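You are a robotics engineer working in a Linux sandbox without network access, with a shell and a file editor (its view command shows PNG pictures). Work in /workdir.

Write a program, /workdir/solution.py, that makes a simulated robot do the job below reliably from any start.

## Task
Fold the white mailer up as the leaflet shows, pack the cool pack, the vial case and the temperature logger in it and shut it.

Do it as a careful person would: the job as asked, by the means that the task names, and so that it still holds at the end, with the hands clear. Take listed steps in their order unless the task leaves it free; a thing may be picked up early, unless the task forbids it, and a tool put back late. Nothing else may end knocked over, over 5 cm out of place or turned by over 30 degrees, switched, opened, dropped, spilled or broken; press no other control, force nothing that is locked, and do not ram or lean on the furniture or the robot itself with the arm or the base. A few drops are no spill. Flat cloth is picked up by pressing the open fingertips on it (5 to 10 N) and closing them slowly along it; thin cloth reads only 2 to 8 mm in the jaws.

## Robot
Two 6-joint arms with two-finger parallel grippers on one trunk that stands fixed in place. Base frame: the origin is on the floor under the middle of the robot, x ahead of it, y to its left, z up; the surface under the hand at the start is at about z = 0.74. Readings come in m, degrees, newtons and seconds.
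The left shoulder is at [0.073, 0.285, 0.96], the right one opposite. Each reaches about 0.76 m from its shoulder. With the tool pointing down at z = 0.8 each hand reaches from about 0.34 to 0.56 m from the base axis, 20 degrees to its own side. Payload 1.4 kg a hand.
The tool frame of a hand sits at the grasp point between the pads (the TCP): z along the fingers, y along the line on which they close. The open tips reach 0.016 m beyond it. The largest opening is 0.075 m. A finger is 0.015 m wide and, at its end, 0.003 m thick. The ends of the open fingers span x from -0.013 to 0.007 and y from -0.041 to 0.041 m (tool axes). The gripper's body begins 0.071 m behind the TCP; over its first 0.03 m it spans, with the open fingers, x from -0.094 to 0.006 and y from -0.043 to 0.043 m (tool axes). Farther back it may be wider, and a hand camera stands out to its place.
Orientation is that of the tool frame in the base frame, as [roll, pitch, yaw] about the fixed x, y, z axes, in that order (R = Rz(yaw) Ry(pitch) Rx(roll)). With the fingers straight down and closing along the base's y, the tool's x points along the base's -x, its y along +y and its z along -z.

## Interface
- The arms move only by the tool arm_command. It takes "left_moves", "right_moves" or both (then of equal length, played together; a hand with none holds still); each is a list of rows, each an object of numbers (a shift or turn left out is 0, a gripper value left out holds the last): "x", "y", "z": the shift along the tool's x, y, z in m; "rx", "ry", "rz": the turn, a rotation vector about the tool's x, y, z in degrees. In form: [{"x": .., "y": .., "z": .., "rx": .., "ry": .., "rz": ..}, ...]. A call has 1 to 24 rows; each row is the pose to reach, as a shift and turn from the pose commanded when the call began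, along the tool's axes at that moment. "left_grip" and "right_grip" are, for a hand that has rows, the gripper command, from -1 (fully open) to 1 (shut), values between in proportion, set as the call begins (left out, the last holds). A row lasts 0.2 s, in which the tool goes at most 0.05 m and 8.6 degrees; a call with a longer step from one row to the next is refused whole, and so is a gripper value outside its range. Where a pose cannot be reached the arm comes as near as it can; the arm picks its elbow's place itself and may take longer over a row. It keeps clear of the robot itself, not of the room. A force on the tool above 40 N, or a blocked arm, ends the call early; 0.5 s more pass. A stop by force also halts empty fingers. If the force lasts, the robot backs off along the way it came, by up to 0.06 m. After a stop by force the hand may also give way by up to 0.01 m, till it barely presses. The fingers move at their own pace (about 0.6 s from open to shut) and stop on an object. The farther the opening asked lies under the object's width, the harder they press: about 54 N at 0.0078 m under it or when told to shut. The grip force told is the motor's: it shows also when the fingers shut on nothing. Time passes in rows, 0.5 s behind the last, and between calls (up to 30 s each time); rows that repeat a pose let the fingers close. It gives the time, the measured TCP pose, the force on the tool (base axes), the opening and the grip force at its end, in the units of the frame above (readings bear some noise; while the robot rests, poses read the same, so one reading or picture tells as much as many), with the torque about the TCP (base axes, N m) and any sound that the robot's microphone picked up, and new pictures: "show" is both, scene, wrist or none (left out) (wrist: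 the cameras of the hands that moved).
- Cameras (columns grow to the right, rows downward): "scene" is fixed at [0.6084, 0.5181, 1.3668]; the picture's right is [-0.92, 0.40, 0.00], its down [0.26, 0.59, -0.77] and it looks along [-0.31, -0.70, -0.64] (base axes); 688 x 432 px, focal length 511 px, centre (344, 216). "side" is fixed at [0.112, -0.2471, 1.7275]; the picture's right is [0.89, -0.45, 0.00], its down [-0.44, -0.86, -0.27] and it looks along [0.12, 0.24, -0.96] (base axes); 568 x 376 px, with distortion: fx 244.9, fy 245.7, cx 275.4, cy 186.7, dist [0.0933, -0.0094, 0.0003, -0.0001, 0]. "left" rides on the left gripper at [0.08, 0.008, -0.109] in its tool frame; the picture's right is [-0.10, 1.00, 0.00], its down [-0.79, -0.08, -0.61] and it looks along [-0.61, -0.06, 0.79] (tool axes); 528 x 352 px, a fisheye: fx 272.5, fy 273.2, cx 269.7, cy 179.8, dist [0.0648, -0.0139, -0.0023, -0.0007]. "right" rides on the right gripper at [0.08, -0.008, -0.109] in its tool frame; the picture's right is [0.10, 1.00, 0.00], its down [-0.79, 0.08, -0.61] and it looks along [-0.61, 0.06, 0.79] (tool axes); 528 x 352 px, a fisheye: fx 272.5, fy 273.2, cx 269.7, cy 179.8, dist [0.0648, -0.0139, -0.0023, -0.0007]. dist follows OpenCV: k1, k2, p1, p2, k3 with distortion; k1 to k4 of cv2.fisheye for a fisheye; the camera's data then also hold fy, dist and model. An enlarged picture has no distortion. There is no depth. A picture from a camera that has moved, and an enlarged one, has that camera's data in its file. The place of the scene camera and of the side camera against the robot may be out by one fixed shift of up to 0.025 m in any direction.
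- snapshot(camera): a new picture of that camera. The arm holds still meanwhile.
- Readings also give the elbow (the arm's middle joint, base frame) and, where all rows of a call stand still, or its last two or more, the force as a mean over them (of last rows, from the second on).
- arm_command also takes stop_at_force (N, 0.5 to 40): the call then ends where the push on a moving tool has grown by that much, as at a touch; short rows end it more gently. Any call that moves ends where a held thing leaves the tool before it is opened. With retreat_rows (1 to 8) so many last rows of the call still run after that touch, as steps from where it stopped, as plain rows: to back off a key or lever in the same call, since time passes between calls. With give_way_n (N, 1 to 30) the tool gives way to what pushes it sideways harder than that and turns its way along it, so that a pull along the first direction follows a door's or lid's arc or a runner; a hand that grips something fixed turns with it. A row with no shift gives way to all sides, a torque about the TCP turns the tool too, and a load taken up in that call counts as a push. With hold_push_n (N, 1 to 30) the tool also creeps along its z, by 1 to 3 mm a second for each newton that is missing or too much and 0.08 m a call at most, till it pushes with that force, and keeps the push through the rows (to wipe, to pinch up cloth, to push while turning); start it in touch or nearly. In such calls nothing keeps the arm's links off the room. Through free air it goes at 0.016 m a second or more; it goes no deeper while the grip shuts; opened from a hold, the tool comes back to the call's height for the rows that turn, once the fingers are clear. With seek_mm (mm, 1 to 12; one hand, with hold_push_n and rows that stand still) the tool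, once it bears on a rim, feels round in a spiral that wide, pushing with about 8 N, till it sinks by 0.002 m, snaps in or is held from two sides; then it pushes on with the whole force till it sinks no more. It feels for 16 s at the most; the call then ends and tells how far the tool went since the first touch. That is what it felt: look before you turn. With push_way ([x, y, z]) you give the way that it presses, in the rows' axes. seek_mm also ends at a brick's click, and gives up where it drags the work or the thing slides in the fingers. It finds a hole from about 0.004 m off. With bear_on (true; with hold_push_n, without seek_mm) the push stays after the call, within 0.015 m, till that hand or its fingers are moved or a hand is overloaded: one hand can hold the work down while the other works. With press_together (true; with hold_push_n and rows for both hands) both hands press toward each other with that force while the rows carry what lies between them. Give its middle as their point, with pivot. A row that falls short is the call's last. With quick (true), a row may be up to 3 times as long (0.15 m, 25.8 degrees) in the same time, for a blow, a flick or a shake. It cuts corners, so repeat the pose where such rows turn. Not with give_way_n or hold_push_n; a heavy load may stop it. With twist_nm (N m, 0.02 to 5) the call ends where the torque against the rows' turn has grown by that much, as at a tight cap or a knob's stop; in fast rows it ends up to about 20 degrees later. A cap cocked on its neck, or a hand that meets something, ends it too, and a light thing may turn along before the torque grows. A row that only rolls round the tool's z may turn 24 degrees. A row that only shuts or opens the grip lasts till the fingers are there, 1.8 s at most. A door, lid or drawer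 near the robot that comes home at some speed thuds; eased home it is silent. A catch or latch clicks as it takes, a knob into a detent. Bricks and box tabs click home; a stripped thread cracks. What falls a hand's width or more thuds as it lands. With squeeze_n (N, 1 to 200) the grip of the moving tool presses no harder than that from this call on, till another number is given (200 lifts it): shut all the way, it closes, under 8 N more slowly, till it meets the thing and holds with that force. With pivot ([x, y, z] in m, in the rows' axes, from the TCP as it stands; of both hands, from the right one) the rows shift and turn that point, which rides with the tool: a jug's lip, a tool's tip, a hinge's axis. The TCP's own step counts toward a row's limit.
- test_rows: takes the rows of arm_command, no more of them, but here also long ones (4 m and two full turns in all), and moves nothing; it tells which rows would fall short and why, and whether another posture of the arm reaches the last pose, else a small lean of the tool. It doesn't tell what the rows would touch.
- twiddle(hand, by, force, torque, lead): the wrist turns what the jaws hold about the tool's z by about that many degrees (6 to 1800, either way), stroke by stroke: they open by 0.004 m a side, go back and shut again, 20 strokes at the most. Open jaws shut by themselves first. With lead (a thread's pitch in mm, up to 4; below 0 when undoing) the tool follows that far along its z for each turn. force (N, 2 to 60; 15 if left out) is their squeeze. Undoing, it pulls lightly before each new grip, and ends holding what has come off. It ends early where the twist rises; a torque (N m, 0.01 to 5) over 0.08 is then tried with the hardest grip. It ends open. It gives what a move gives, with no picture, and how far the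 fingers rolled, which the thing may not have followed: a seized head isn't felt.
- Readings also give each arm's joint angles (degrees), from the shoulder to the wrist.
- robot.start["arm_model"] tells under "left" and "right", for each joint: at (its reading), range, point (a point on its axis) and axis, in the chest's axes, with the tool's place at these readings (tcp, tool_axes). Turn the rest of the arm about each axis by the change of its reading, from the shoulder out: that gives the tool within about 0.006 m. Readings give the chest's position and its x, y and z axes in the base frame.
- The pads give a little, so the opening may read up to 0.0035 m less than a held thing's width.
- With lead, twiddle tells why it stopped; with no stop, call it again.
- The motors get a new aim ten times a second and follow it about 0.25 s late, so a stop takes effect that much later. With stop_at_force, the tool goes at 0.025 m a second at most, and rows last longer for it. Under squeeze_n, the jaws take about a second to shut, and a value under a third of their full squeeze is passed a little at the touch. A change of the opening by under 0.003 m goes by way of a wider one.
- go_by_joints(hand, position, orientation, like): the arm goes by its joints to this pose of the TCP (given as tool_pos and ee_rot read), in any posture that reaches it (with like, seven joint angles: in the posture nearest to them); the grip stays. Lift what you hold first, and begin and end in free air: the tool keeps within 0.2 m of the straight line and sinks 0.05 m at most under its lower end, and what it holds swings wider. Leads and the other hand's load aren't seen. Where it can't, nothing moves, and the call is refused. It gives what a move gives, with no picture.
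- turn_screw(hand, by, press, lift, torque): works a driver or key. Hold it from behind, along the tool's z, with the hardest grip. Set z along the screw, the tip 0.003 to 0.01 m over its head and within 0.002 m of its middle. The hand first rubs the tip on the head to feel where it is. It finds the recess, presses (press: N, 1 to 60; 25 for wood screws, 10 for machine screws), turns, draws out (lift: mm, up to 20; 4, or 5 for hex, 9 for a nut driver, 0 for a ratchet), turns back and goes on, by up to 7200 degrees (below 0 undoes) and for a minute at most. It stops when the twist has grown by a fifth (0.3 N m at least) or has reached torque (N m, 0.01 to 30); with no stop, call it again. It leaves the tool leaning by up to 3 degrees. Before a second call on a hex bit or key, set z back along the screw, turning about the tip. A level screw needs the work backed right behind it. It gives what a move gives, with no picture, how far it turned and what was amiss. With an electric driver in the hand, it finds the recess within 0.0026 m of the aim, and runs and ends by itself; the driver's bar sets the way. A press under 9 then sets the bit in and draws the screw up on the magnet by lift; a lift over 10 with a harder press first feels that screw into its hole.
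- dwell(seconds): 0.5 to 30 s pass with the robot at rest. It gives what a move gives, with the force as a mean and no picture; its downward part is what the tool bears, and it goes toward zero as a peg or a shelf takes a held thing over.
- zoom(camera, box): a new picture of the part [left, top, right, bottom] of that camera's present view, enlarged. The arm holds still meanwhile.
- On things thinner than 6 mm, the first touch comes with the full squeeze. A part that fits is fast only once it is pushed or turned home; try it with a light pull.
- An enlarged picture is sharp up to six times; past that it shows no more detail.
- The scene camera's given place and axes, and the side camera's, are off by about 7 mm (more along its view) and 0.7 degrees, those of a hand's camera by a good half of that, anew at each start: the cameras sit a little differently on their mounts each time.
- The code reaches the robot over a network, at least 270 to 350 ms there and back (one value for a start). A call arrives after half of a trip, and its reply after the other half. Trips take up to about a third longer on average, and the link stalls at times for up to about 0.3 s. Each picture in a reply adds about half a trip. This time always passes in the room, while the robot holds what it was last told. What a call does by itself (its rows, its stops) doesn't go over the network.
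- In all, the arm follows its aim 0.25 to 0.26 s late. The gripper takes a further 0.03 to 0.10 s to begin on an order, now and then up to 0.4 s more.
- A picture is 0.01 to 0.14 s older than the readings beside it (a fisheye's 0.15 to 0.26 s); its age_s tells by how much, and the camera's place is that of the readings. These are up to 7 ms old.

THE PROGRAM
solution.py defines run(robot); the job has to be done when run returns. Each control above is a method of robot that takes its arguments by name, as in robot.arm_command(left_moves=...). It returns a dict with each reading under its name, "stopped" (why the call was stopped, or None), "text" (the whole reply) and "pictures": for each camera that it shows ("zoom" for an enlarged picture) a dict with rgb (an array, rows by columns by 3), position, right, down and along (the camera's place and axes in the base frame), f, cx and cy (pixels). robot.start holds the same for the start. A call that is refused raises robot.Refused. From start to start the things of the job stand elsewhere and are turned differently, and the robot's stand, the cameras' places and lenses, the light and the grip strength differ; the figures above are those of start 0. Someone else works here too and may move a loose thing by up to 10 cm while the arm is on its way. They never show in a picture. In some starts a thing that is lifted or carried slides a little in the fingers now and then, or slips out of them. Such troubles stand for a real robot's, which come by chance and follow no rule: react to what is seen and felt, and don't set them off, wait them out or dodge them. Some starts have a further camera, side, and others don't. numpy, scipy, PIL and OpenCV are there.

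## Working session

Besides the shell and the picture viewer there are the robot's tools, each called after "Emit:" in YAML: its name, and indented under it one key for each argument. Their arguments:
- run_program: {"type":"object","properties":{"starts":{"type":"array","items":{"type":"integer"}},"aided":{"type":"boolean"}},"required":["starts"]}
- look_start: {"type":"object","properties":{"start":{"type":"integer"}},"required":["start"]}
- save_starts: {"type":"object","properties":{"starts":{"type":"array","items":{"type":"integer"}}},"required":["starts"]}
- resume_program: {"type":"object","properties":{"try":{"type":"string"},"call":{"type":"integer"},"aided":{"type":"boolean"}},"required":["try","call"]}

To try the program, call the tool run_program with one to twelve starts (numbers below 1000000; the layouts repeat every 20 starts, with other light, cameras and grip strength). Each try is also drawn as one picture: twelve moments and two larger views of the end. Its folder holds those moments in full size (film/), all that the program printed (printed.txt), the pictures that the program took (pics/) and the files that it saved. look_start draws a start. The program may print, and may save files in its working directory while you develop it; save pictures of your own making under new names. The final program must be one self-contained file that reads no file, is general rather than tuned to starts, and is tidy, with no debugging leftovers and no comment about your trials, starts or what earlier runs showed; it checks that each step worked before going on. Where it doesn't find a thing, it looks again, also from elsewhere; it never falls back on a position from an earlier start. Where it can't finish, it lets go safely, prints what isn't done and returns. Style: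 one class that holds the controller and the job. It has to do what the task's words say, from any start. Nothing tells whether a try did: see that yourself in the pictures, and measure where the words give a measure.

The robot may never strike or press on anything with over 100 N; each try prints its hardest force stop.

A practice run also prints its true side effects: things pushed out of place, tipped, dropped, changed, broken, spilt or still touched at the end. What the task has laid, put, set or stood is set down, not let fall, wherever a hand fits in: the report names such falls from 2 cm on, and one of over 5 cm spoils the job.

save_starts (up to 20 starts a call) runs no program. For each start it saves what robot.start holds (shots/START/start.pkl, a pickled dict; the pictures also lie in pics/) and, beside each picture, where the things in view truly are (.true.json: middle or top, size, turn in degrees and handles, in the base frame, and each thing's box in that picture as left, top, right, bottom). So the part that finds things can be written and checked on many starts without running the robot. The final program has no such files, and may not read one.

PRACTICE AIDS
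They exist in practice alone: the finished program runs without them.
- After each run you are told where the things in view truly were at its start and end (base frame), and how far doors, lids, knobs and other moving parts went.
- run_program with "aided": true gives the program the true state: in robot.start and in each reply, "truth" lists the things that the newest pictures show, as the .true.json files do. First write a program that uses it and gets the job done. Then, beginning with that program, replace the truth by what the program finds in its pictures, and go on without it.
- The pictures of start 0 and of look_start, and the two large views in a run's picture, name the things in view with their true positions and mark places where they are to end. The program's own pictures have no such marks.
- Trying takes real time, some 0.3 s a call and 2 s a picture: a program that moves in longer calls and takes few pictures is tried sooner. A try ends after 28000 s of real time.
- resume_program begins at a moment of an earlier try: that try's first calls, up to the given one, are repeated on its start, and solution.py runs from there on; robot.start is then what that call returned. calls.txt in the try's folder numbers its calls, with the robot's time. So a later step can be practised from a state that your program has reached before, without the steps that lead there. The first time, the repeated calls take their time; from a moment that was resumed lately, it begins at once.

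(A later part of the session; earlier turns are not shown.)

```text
truly, at the end (base frame, m): white mailer middle [0.424, -0.007, 0.741], turned -78.0 degrees; cool pack middle [0.413, 0.04, 0.751], turned 99.0 degrees; white mailer inside top [0.428, -0.006, 0.743], turned -78.0 degrees; vial case middle [0.422, -0.011, 0.752], turned 100.0 degrees; temperature logger middle [0.431, -0.058, 0.751], turned -79.0 degrees; white mailer left wall top middle [0.406, 0.081, 0.8], turned to 94.3 degrees (shut 90.0, open 0.0); white mailer right wall top middle [0.442, -0.095, 0.801], turned to 81.0 degrees (shut 90.0, open 0.0); white mailer left outer wall middle [0.405, 0.085, 0.771], turned to 89.6 degrees (shut 90.0, open 0.0); white mailer right front ear middle [0.414, -0.101, 0.77], turned to 89.4 degrees (shut 90.0, open 0.0); white mailer left front ear middle [0.377, 0.075, 0.77], turned to 89.4 degrees (shut 90.0, open 0.0); white mailer left lid wing middle [0.409, 0.074, 0.777], turned to 89.0 degrees (shut 90.0, open 0.0); white mailer left inner wall middle [0.406, 0.078, 0.771], turned to 85.0 degrees (shut 90.0, open 0.0); white mailer left back ear middle [0.434, 0.087, 0.769], turned to 89.5 degrees (shut 90.0, open 0.0); white mailer right outer wall middle [0.443, -0.099, 0.771], turned to 89.6 degrees (shut 90.0, open 0.0); white mailer right inner wall middle [0.441, -0.092, 0.773], turned to 98.2 degrees (shut 90.0, open 0.0); white mailer right lid wing middle [0.442, -0.086, 0.777], turned to 93.9 degrees (shut 90.0, open 0.0)
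truly, parts that move: white mailer left inner wall turns from 90 (shut) to 0 (open) degrees: -0 at the start, -0 to 109.8 on the way, 85 at the end; white mailer left wall top turns from 90 (shut) to 0 (open) degrees: -0 at the start, -0 to 98.2 on the way, 94.3 at the end; white mailer left outer wall turns from 90 (shut) to 0 (open) degrees: -0 at the start, -0.2 to 90.4 on the way, 89.6 at the end; white mailer left front ear turns from 90 (shut) to 0 (open) degrees: -0 at the start, -55.6 to 167.3 on the way, 89.4 at the end; white mailer left back ear turns from 90 (shut) to 0 (open) degrees: 0 at the start, -69 to 160.6 on the way, 89.5 at the end; white mailer right front ear turns from 90 (shut) to 0 (open) degrees: -0 at the start, -55.6 to 167.8 on the way, 89.4 at the end; white mailer front wall turns from 90 (shut) to 0 (open) degrees: 0 at the start, 0 to 155 on the way, 89.7 at the end; white mailer right outer wall turns from 90 (shut) to 0 (open) degrees: -0 at the start, -0.9 to 90.5 on the way, 89.6 at the end
The mailer is folded, packed and shut.

start 1001: the program ran to its end; ended at 1120 s after 463 calls; force stops 0; side effects: none; picture: runs/070_start1001/film.png
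truly, at the start (base frame, m): white mailer middle [0.376, -0.155, 0.741], turned -87.0 degrees; cool pack middle [0.49, 0.167, 0.748], turned -37.0 degrees; white mailer inside top [0.38, -0.154, 0.743], turned -87.0 degrees; vial case middle [0.527, -0.344, 0.749], turned 169.0 degrees; temperature logger middle [0.292, -0.344, 0.748], turned 163.0 degrees; white mailer right wall top middle [0.385, -0.31, 0.741], turned to -0.0 degrees (shut 90.0, open 0.0); white mailer right inner wall middle [0.387, -0.342, 0.741], turned to -0.0 degrees (shut 90.0, open 0.0); white mailer left front ear middle [0.29, -0.047, 0.741], turned to -0.0 degrees (shut 90.0, open 0.0); white mailer right outer wall middle [0.383, -0.278, 0.741], turned to -0.0 degrees (shut 90.0, open 0.0); white mailer right front ear middle [0.303, -0.272, 0.741], turned to -0.0 degrees (shut 90.0, open 0.0); white mailer left inner wall middle [0.365, 0.033, 0.741], turned to -0.0 degrees (shut 90.0, open 0.0); white mailer left wall top middle [0.367, 0.001, 0.741], turned to -0.0 degrees (shut 90.0, open 0.0); white mailer left outer wall middle [0.369, -0.032, 0.741], turned to -0.0 degrees (shut 90.0, open 0.0); white mailer right back ear middle [0.462, -0.262, 0.741], turned to 0.0 degrees (shut 90.0, open 0.0); white mailer front wall middle [0.295, -0.159, 0.741], turned to 0.0 degrees (shut 90.0, open 0.0); white mailer left back ear middle [0.449, -0.038, 0.741], turned to 0.0 degrees (shut 90.0, open 0.0)
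truly, at the end (base frame, m): white mailer middle [0.429, -0.043, 0.741], turned -90.0 degrees; cool pack middle [0.429, 0.001, 0.751], turned -92.0 degrees; white mailer inside top [0.433, -0.043, 0.743], turned -90.0 degrees; temperature logger middle [0.423, -0.093, 0.751], turned 91.0 degrees; white mailer left wall top middle [0.428, 0.047, 0.8], turned to 94.7 degrees (shut 90.0, open 0.0); white mailer right wall top middle [0.429, -0.133, 0.801], turned to 81.2 degrees (shut 90.0, open 0.0); white mailer left front ear middle [0.398, 0.047, 0.771], turned to 89.4 degrees (shut 90.0, open 0.0); white mailer left outer wall middle [0.428, 0.05, 0.771], turned to 89.6 degrees (shut 90.0, open 0.0); white mailer right outer wall middle [0.429, -0.137, 0.771], turned to 89.6 degrees (shut 90.0, open 0.0); white mailer right inner wall middle [0.429, -0.13, 0.773], turned to 98.0 degrees (shut 90.0, open 0.0); white mailer left lid wing middle [0.429, 0.039, 0.777], turned to 88.9 degrees (shut 90.0, open 0.0); white mailer left inner wall middle [0.428, 0.043, 0.771], turned to 84.5 degrees (shut 90.0, open 0.0); white mailer right lid wing middle [0.43, -0.124, 0.777], turned to 92.3 degrees (shut 90.0, open 0.0); white mailer left back ear middle [0.457, 0.047, 0.769], turned to 89.5 degrees (shut 90.0, open 0.0); white mailer lid middle [0.429, -0.043, 0.798], turned to 91.3 degrees (shut 90.0, open 0.0); white mailer front wall middle [0.375, -0.043, 0.771], turned to 86.9 degrees (shut 90.0, open 0.0)
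truly, parts that move: white mailer right wall top turns from 90 (shut) to 0 (open) degrees: -0 at the start, -0 to 98.3 on the way, 81.2 at the end; white mailer right inner wall turns from 90 (shut) to 0 (open) degrees: -0 at the start, -0.1 to 110.3 on the way, 98 at the end; white mailer left front ear turns from 90 (shut) to 0 (open) degrees: -0 at the start, -71.6 to 162.3 on the way, 89.4 at the end; white mailer right outer wall turns from 90 (shut) to 0 (open) degrees: -0 at the start, -0.9 to 90.5 on the way, 89.6 at the end; white mailer right front ear turns from 90 (shut) to 0 (open) degrees: -0 at the start, -71.6 to 164.5 on the way, 89.4 at the end; white mailer left inner wall turns from 90 (shut) to 0 (open) degrees: -0 at the start, -0 to 109.9 on the way, 84.5 at the end; white mailer left wall top turns from 90 (shut) to 0 (open) degrees: -0 at the start, -0.5 to 98.2 on the way, 94.7 at the end; white mailer left outer wall turns from 90 (shut) to 0 (open) degrees: -0 at the start, -0.3 to 90.5 on the way, 89.6 at the end
The mailer is folded, packed and shut.
```

```bash
cd /workdir; ls runs/070_start1000 runs/070_start1000/film; ls runs/070_start1000/pics | tail -8; python3 - <<'EOF'
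import glob,cv2,numpy as np
rows=[]
S=[1000,1003,1005,1007,1013,1014,1015,1016,1019,1018,1010,1001]
tiles=[]
for s in S:
    fs=sorted(glob.glob(f'/workdir/runs/070_start{s}/pics/*.png'),key=lambda f:int(f.split('/')[-1].split('_')[0]))
    pair=[]
    for h in('left','right'):
        f=[x for x in fs if h in x.split('/')[-1]][-3]
        im=cv2.imread(f)[0:230,110:430]
        pair.append(im)
    t=np.hstack(pair); cv2.putText(t,str(s),(5,20),0,0.7,(0,255,255),2); tiles.append(t)
M=np.vstack([np.hstack(tiles[i:i+2]) for i in range(0,12,2)]); cv2.imwrite('/tmp/ends070.png',M); print(M.shape)
EOF
```

```text
runs/070_start1000:
calls.txt
film
film.png
pics
printed.txt
solution.py

runs/070_start1000/film:
00_0s.png
01_55s.png
02_94s.png
03_157s.png
04_235s.png
05_337s.png
06_467s.png
07_643s.png
08_842s.png
09_1041s.png
10_1222s.png
11_1357s.png
601_left.json
601_left.png
601_right.json
601_right.png
602_left.json
602_left.png
602_right.json
602_right.png
(1380, 1280, 3)
```

View /tmp/ends070.png

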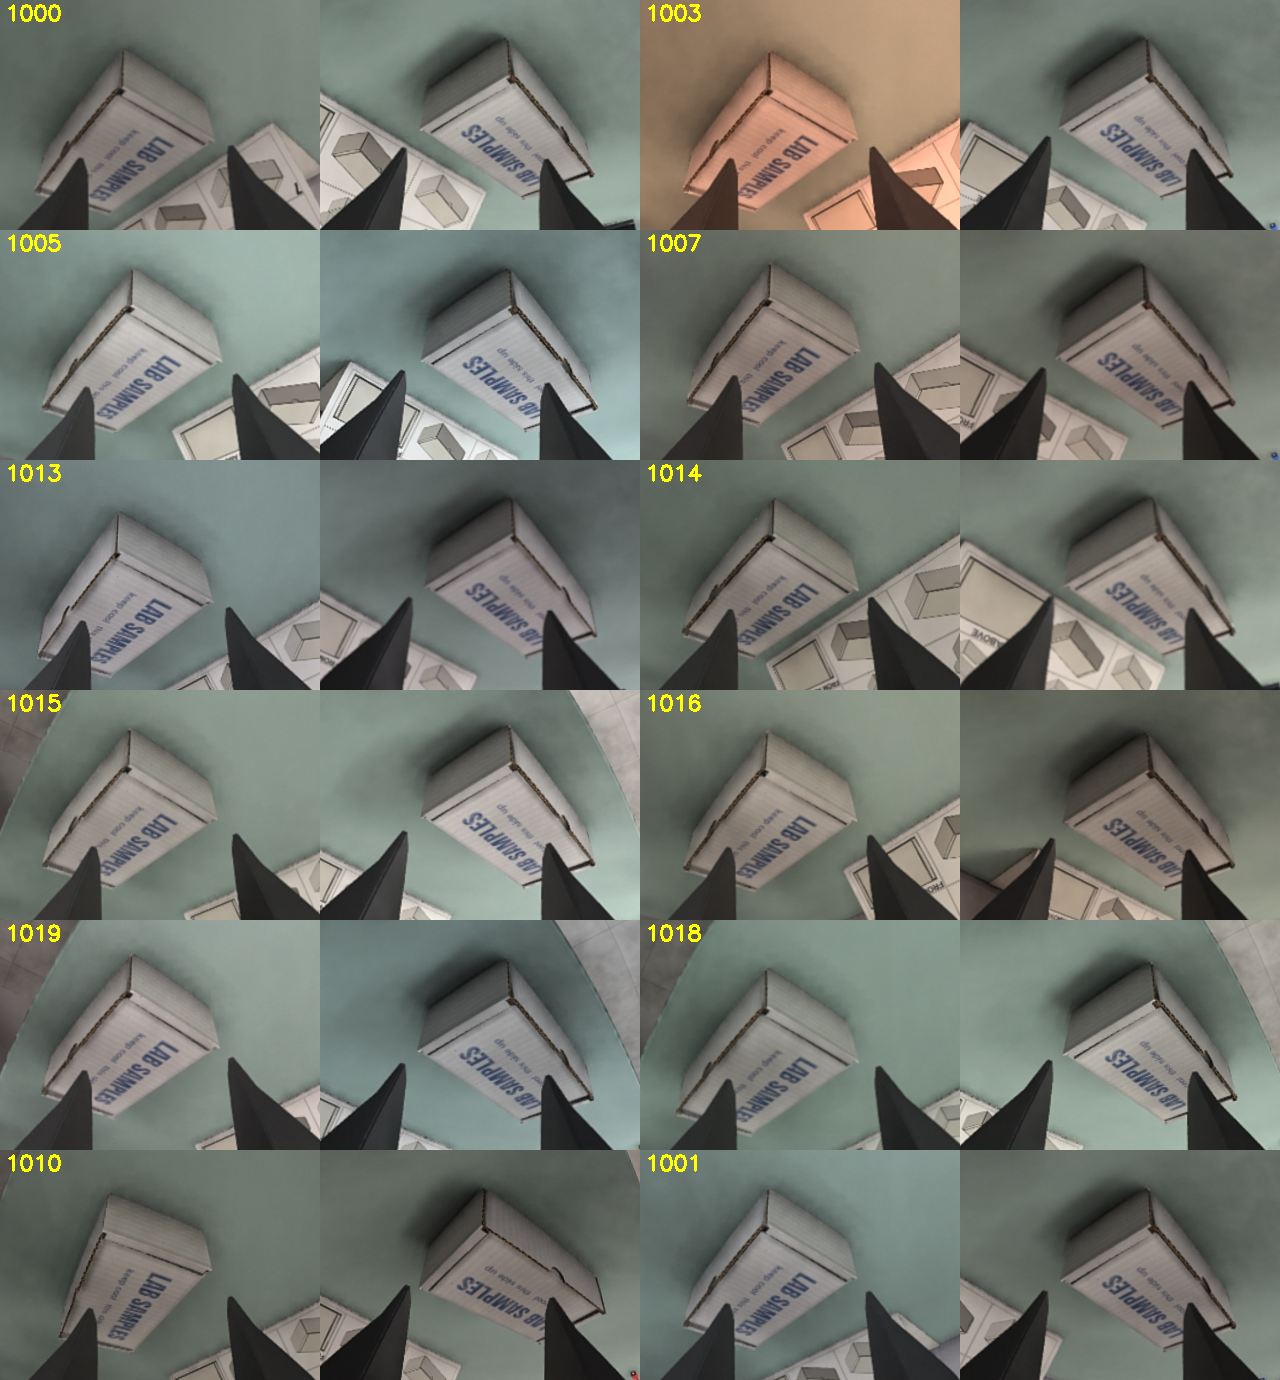

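```bash
cd /workdir && python3 - <<'EOF'
import glob,cv2,numpy as np
S=[1000,1003,1005,1007,1013,1014,1015,1016,1019,1018,1010,1001]
tiles=[]
for s in S:
    fs=sorted(glob.glob(f'/workdir/runs/070_start{s}/pics/*.png'),key=lambda f:int(f.split('/')[-1].split('_')[0]))
    pair=[cv2.imread([x for x in fs if h in x.split('/')[-1]][-4])[0:200,110:430] for h in('left','right')]
    t=np.hstack(pair); cv2.putText(t,str(s),(5,20),0,0.7,(0,255,255),2); tiles.append(t)
M=np.vstack([np.hstack(tiles[i:i+2]) for i in range(0,12,2)]); cv2.imwrite('/tmp/pre070.png',M)
EOF
head -3 runs/070_start1000/calls.txt; grep -v "arm_command$" runs/070_start1000/calls.txt | head; grep -v "arm_command$" runs/070_start1003/calls.txt | head; ls runs/070_start1000/pics | grep left.png | tr '\n' ' '
```

```text
1 1.0 s go_by_joints
2 2.1 s go_by_joints
3 4.6 s arm_command
1 1.0 s go_by_joints
2 2.1 s go_by_joints
75 193.6 s go_by_joints
76 194.6 s go_by_joints
542 1318.7 s go_by_joints
543 1319.8 s go_by_joints
1 0.9 s go_by_joints
2 2.0 s go_by_joints
357 858.3 s go_by_joints
358 859.4 s go_by_joints
429 1028.5 s go_by_joints
430 1029.6 s go_by_joints
496 1201.6 s go_by_joints
497 1202.7 s go_by_joints
000_left.png 003_left.png 004_left.png 006_left.png 007_left.png 009_left.png 030_left.png 043_left.png 044_left.png 053_left.png 061_left.png 069_left.png 077_left.png 078_left.png 079_left.png 081_left.png 082_left.png 083_left.png 097_left.png 106_left.png 120_left.png 137_left.png 145_left.png 158_left.png 171_left.png 184_left.png 205_left.png 212_left.png 219_left.png 249_left.png 256_left.png 295_left.png 331_left.png 338_left.png 353_left.png 388_left.png 427_left.png 435_left.png 438_left.png 449_left.png 450_left.png 453_left.png 464_left.png 465_left.png 467_left.png 480_left.png 497_left.png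 512_left.png 530_left.png 550_left.png 567_left.png 598_left.png 601_left.png 602_left.png 
```

View /tmp/pre070.png

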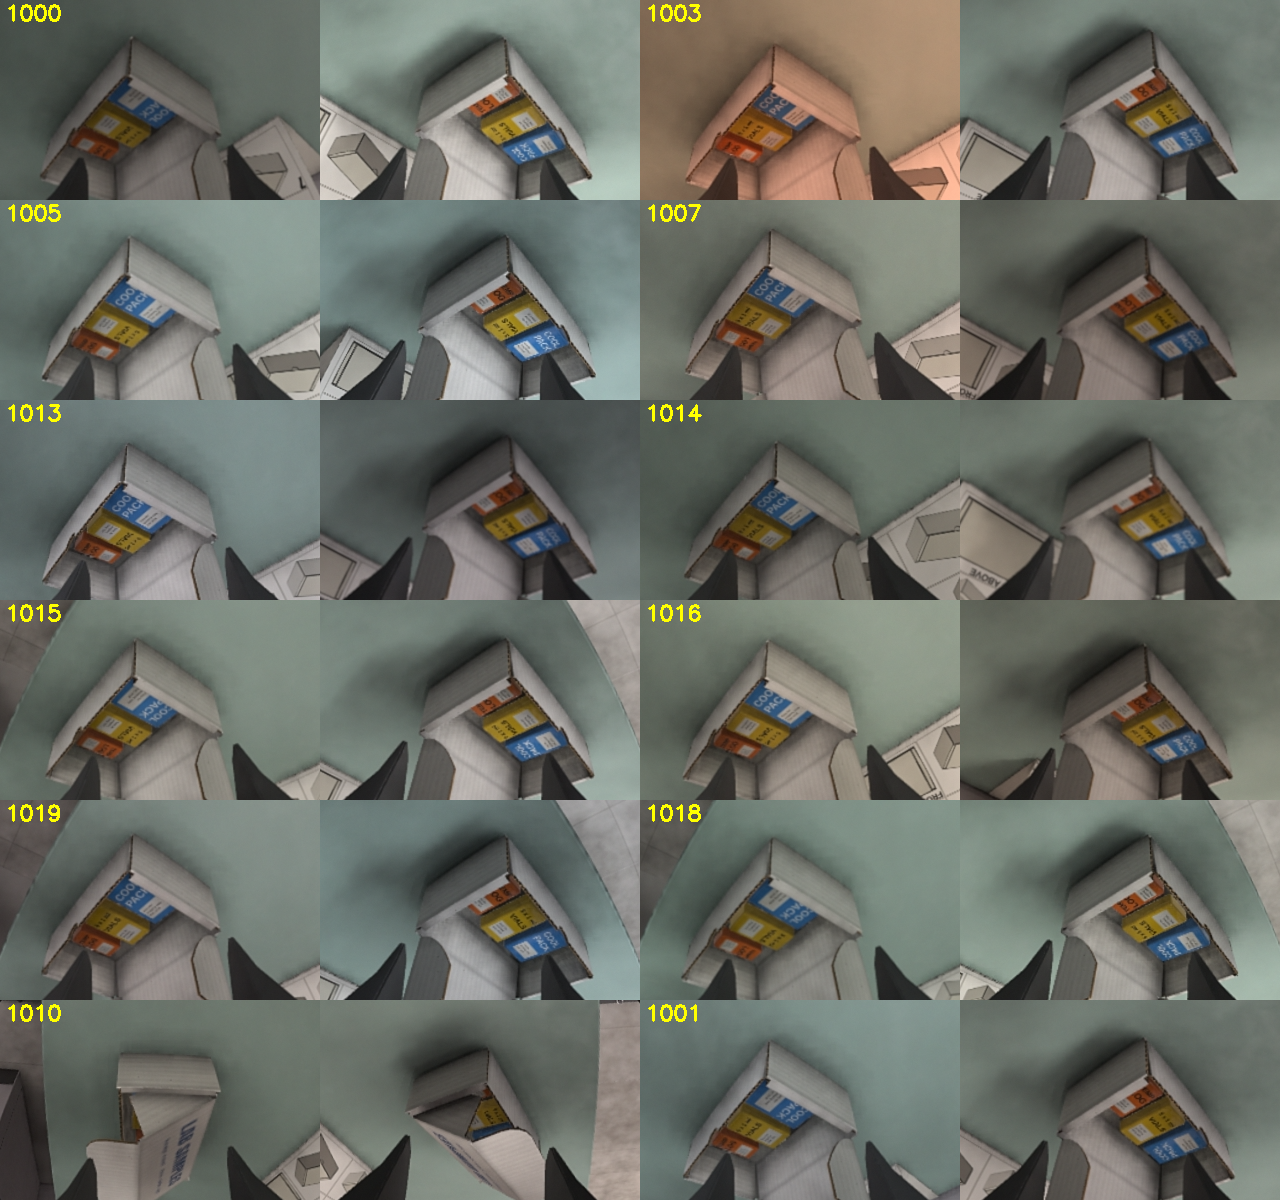

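View /workdir/runs/070_start1000/film.png

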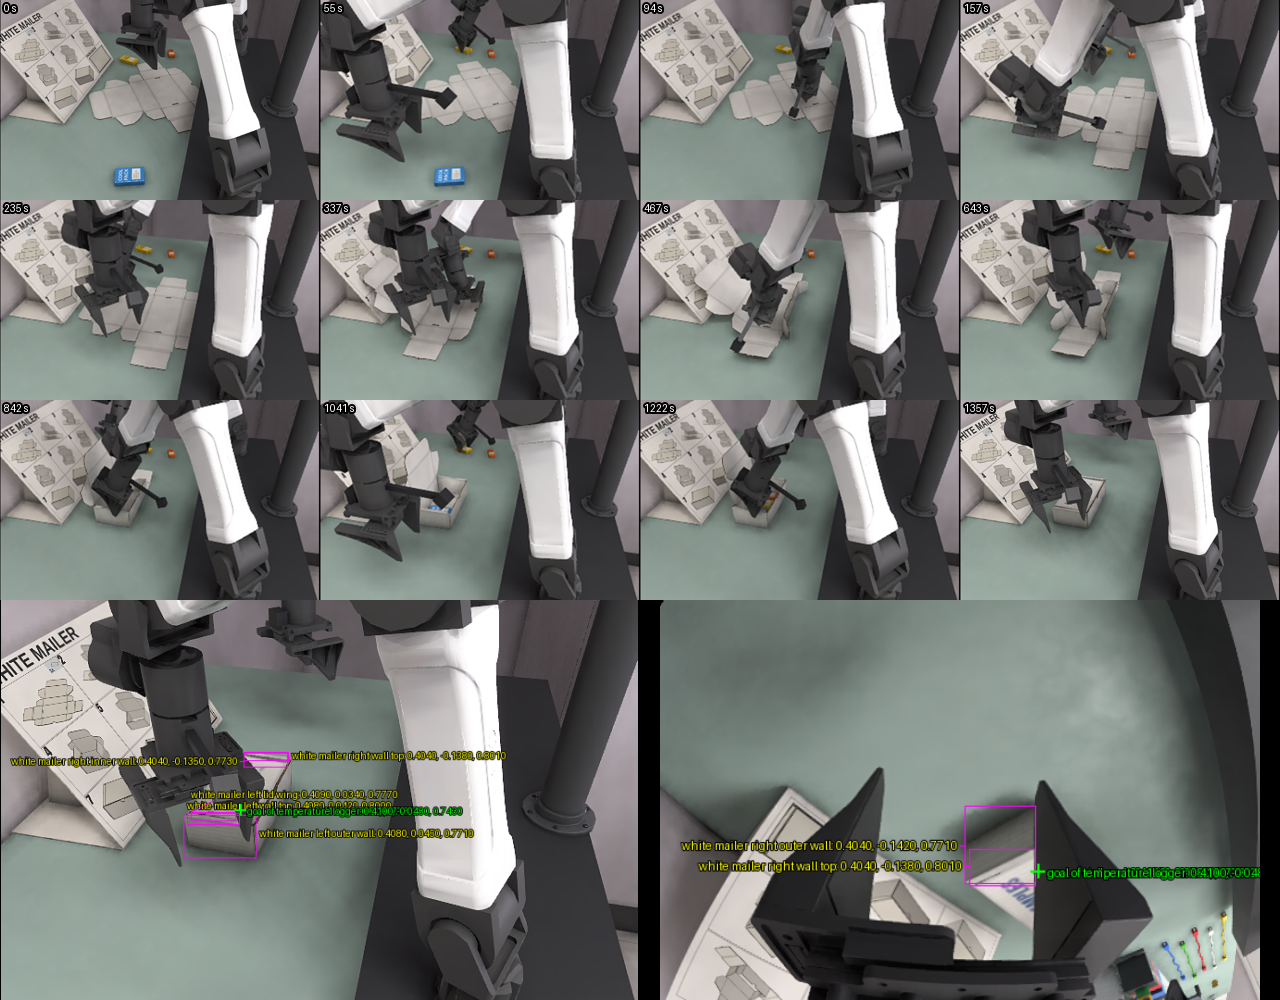

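```bash
cd /workdir && cmp solution.py main_070.py && echo same && wc -l solution.py && grep -nE "open\(|pickle|truth|\.json|sys\.path|imwrite|\.save\(" solution.py; grep -nE "^(import|from|class|def) " solution.py; grep -niE "#.*(start [0-9]|trial|run [0-9]|try [0-9]|debug|earlier)" solution.py
```

```text
same
1967 solution.py
10:import itertools
11:from collections import namedtuple
12:from types import SimpleNamespace
14:import cv2
15:import numpy as np
16:from scipy.optimize import least_squares
17:from scipy.spatial.transform import Rotation
41:def cos(angle):
45:def sin(angle):
49:def ray(angle):
53:def unit(vector):
57:def turn(axis, radians):
62:def rotvec(rotation):
66:def pose(position, rotation=np.eye(3)):
72:def small_pose(six):
76:def on_table(place):
81:def apply(frame, points):
85:def unapply(frame, points):
89:def axes(z, x):
96:def tilt(front=0.0, out=0.0):
101:def apart(a, b):
106:def between(a, b, share):
113:def grid(*ranges):
119:def make_arm(start, hand):
135:def read_joints(reply, hand):
139:def chain(arm, joints):
150:def levers(arm, joints, point):
156:def unread(arm, joints):
161:def tool_pose(arm, joints):
165:def camera_mount(arm):
169:def solve_joints(arm, goal, seed):
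185:def spare_turn(arm, joints):
190:def finger_points():
209:def mailer_panels():
243:def panel_raster():
253:def panel_at(flat):
259:def rim_samples():
279:def panel_frames(angles):
289:def folded(frames, numbers, flat):
293:def first_hit(frames, eye, points):
344:def course(fold, angle):
349:def heading(fold, angle):
353:def lid_point(lid, back, distance=99.6):
358:def tuck_push(lid, tuck, radius, caged, rest):
378:def make_view(picture, hand, joints, camera):
398:def project(view, points, camera=None):
405:def sight_lines(view, pixels):
414:def on_level(view, pixels, height):
421:def sample(image, pixels):
426:def fingertip_points():
431:def find_fingertip(view, guess):
453:def search_mailer(views, place, angles, reach, swing):
484:def visible_rim(camera, place, frames):
494:def rim_pixels(view, camera, place, frames, numbers, flat):
498:def measure_rim(view, camera, place, frames, reach):
517:def fit_mailer(views, place, angles, place_spread, hinge_spread, camera_spread, reaches):
557:def edge_map(view):
574:def add_evidence(view, place, near, far):
586:def agreement(views, place, angles):
605:def scan_hinges(views, place, angles, names, least):
614:def fit_shape(views, place, angles, changed, fixed, least):
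647:def item_corners(size, place, lift=0.0):
651:def colour_patches(view, item, saturation=115):
659:def sight_item(view, item, saturation=115):
683:def make_grasp(name, yaw, lean=PACKING_LEAN, roll=0, skew=0):
693:def packing_grasps(name):
697:def any_grasps(name):
740:def hovering(tool):
745:def distances(shapes):
754:def margin(name, place, area):
761:class Packer:
1966:def run(robot):
```

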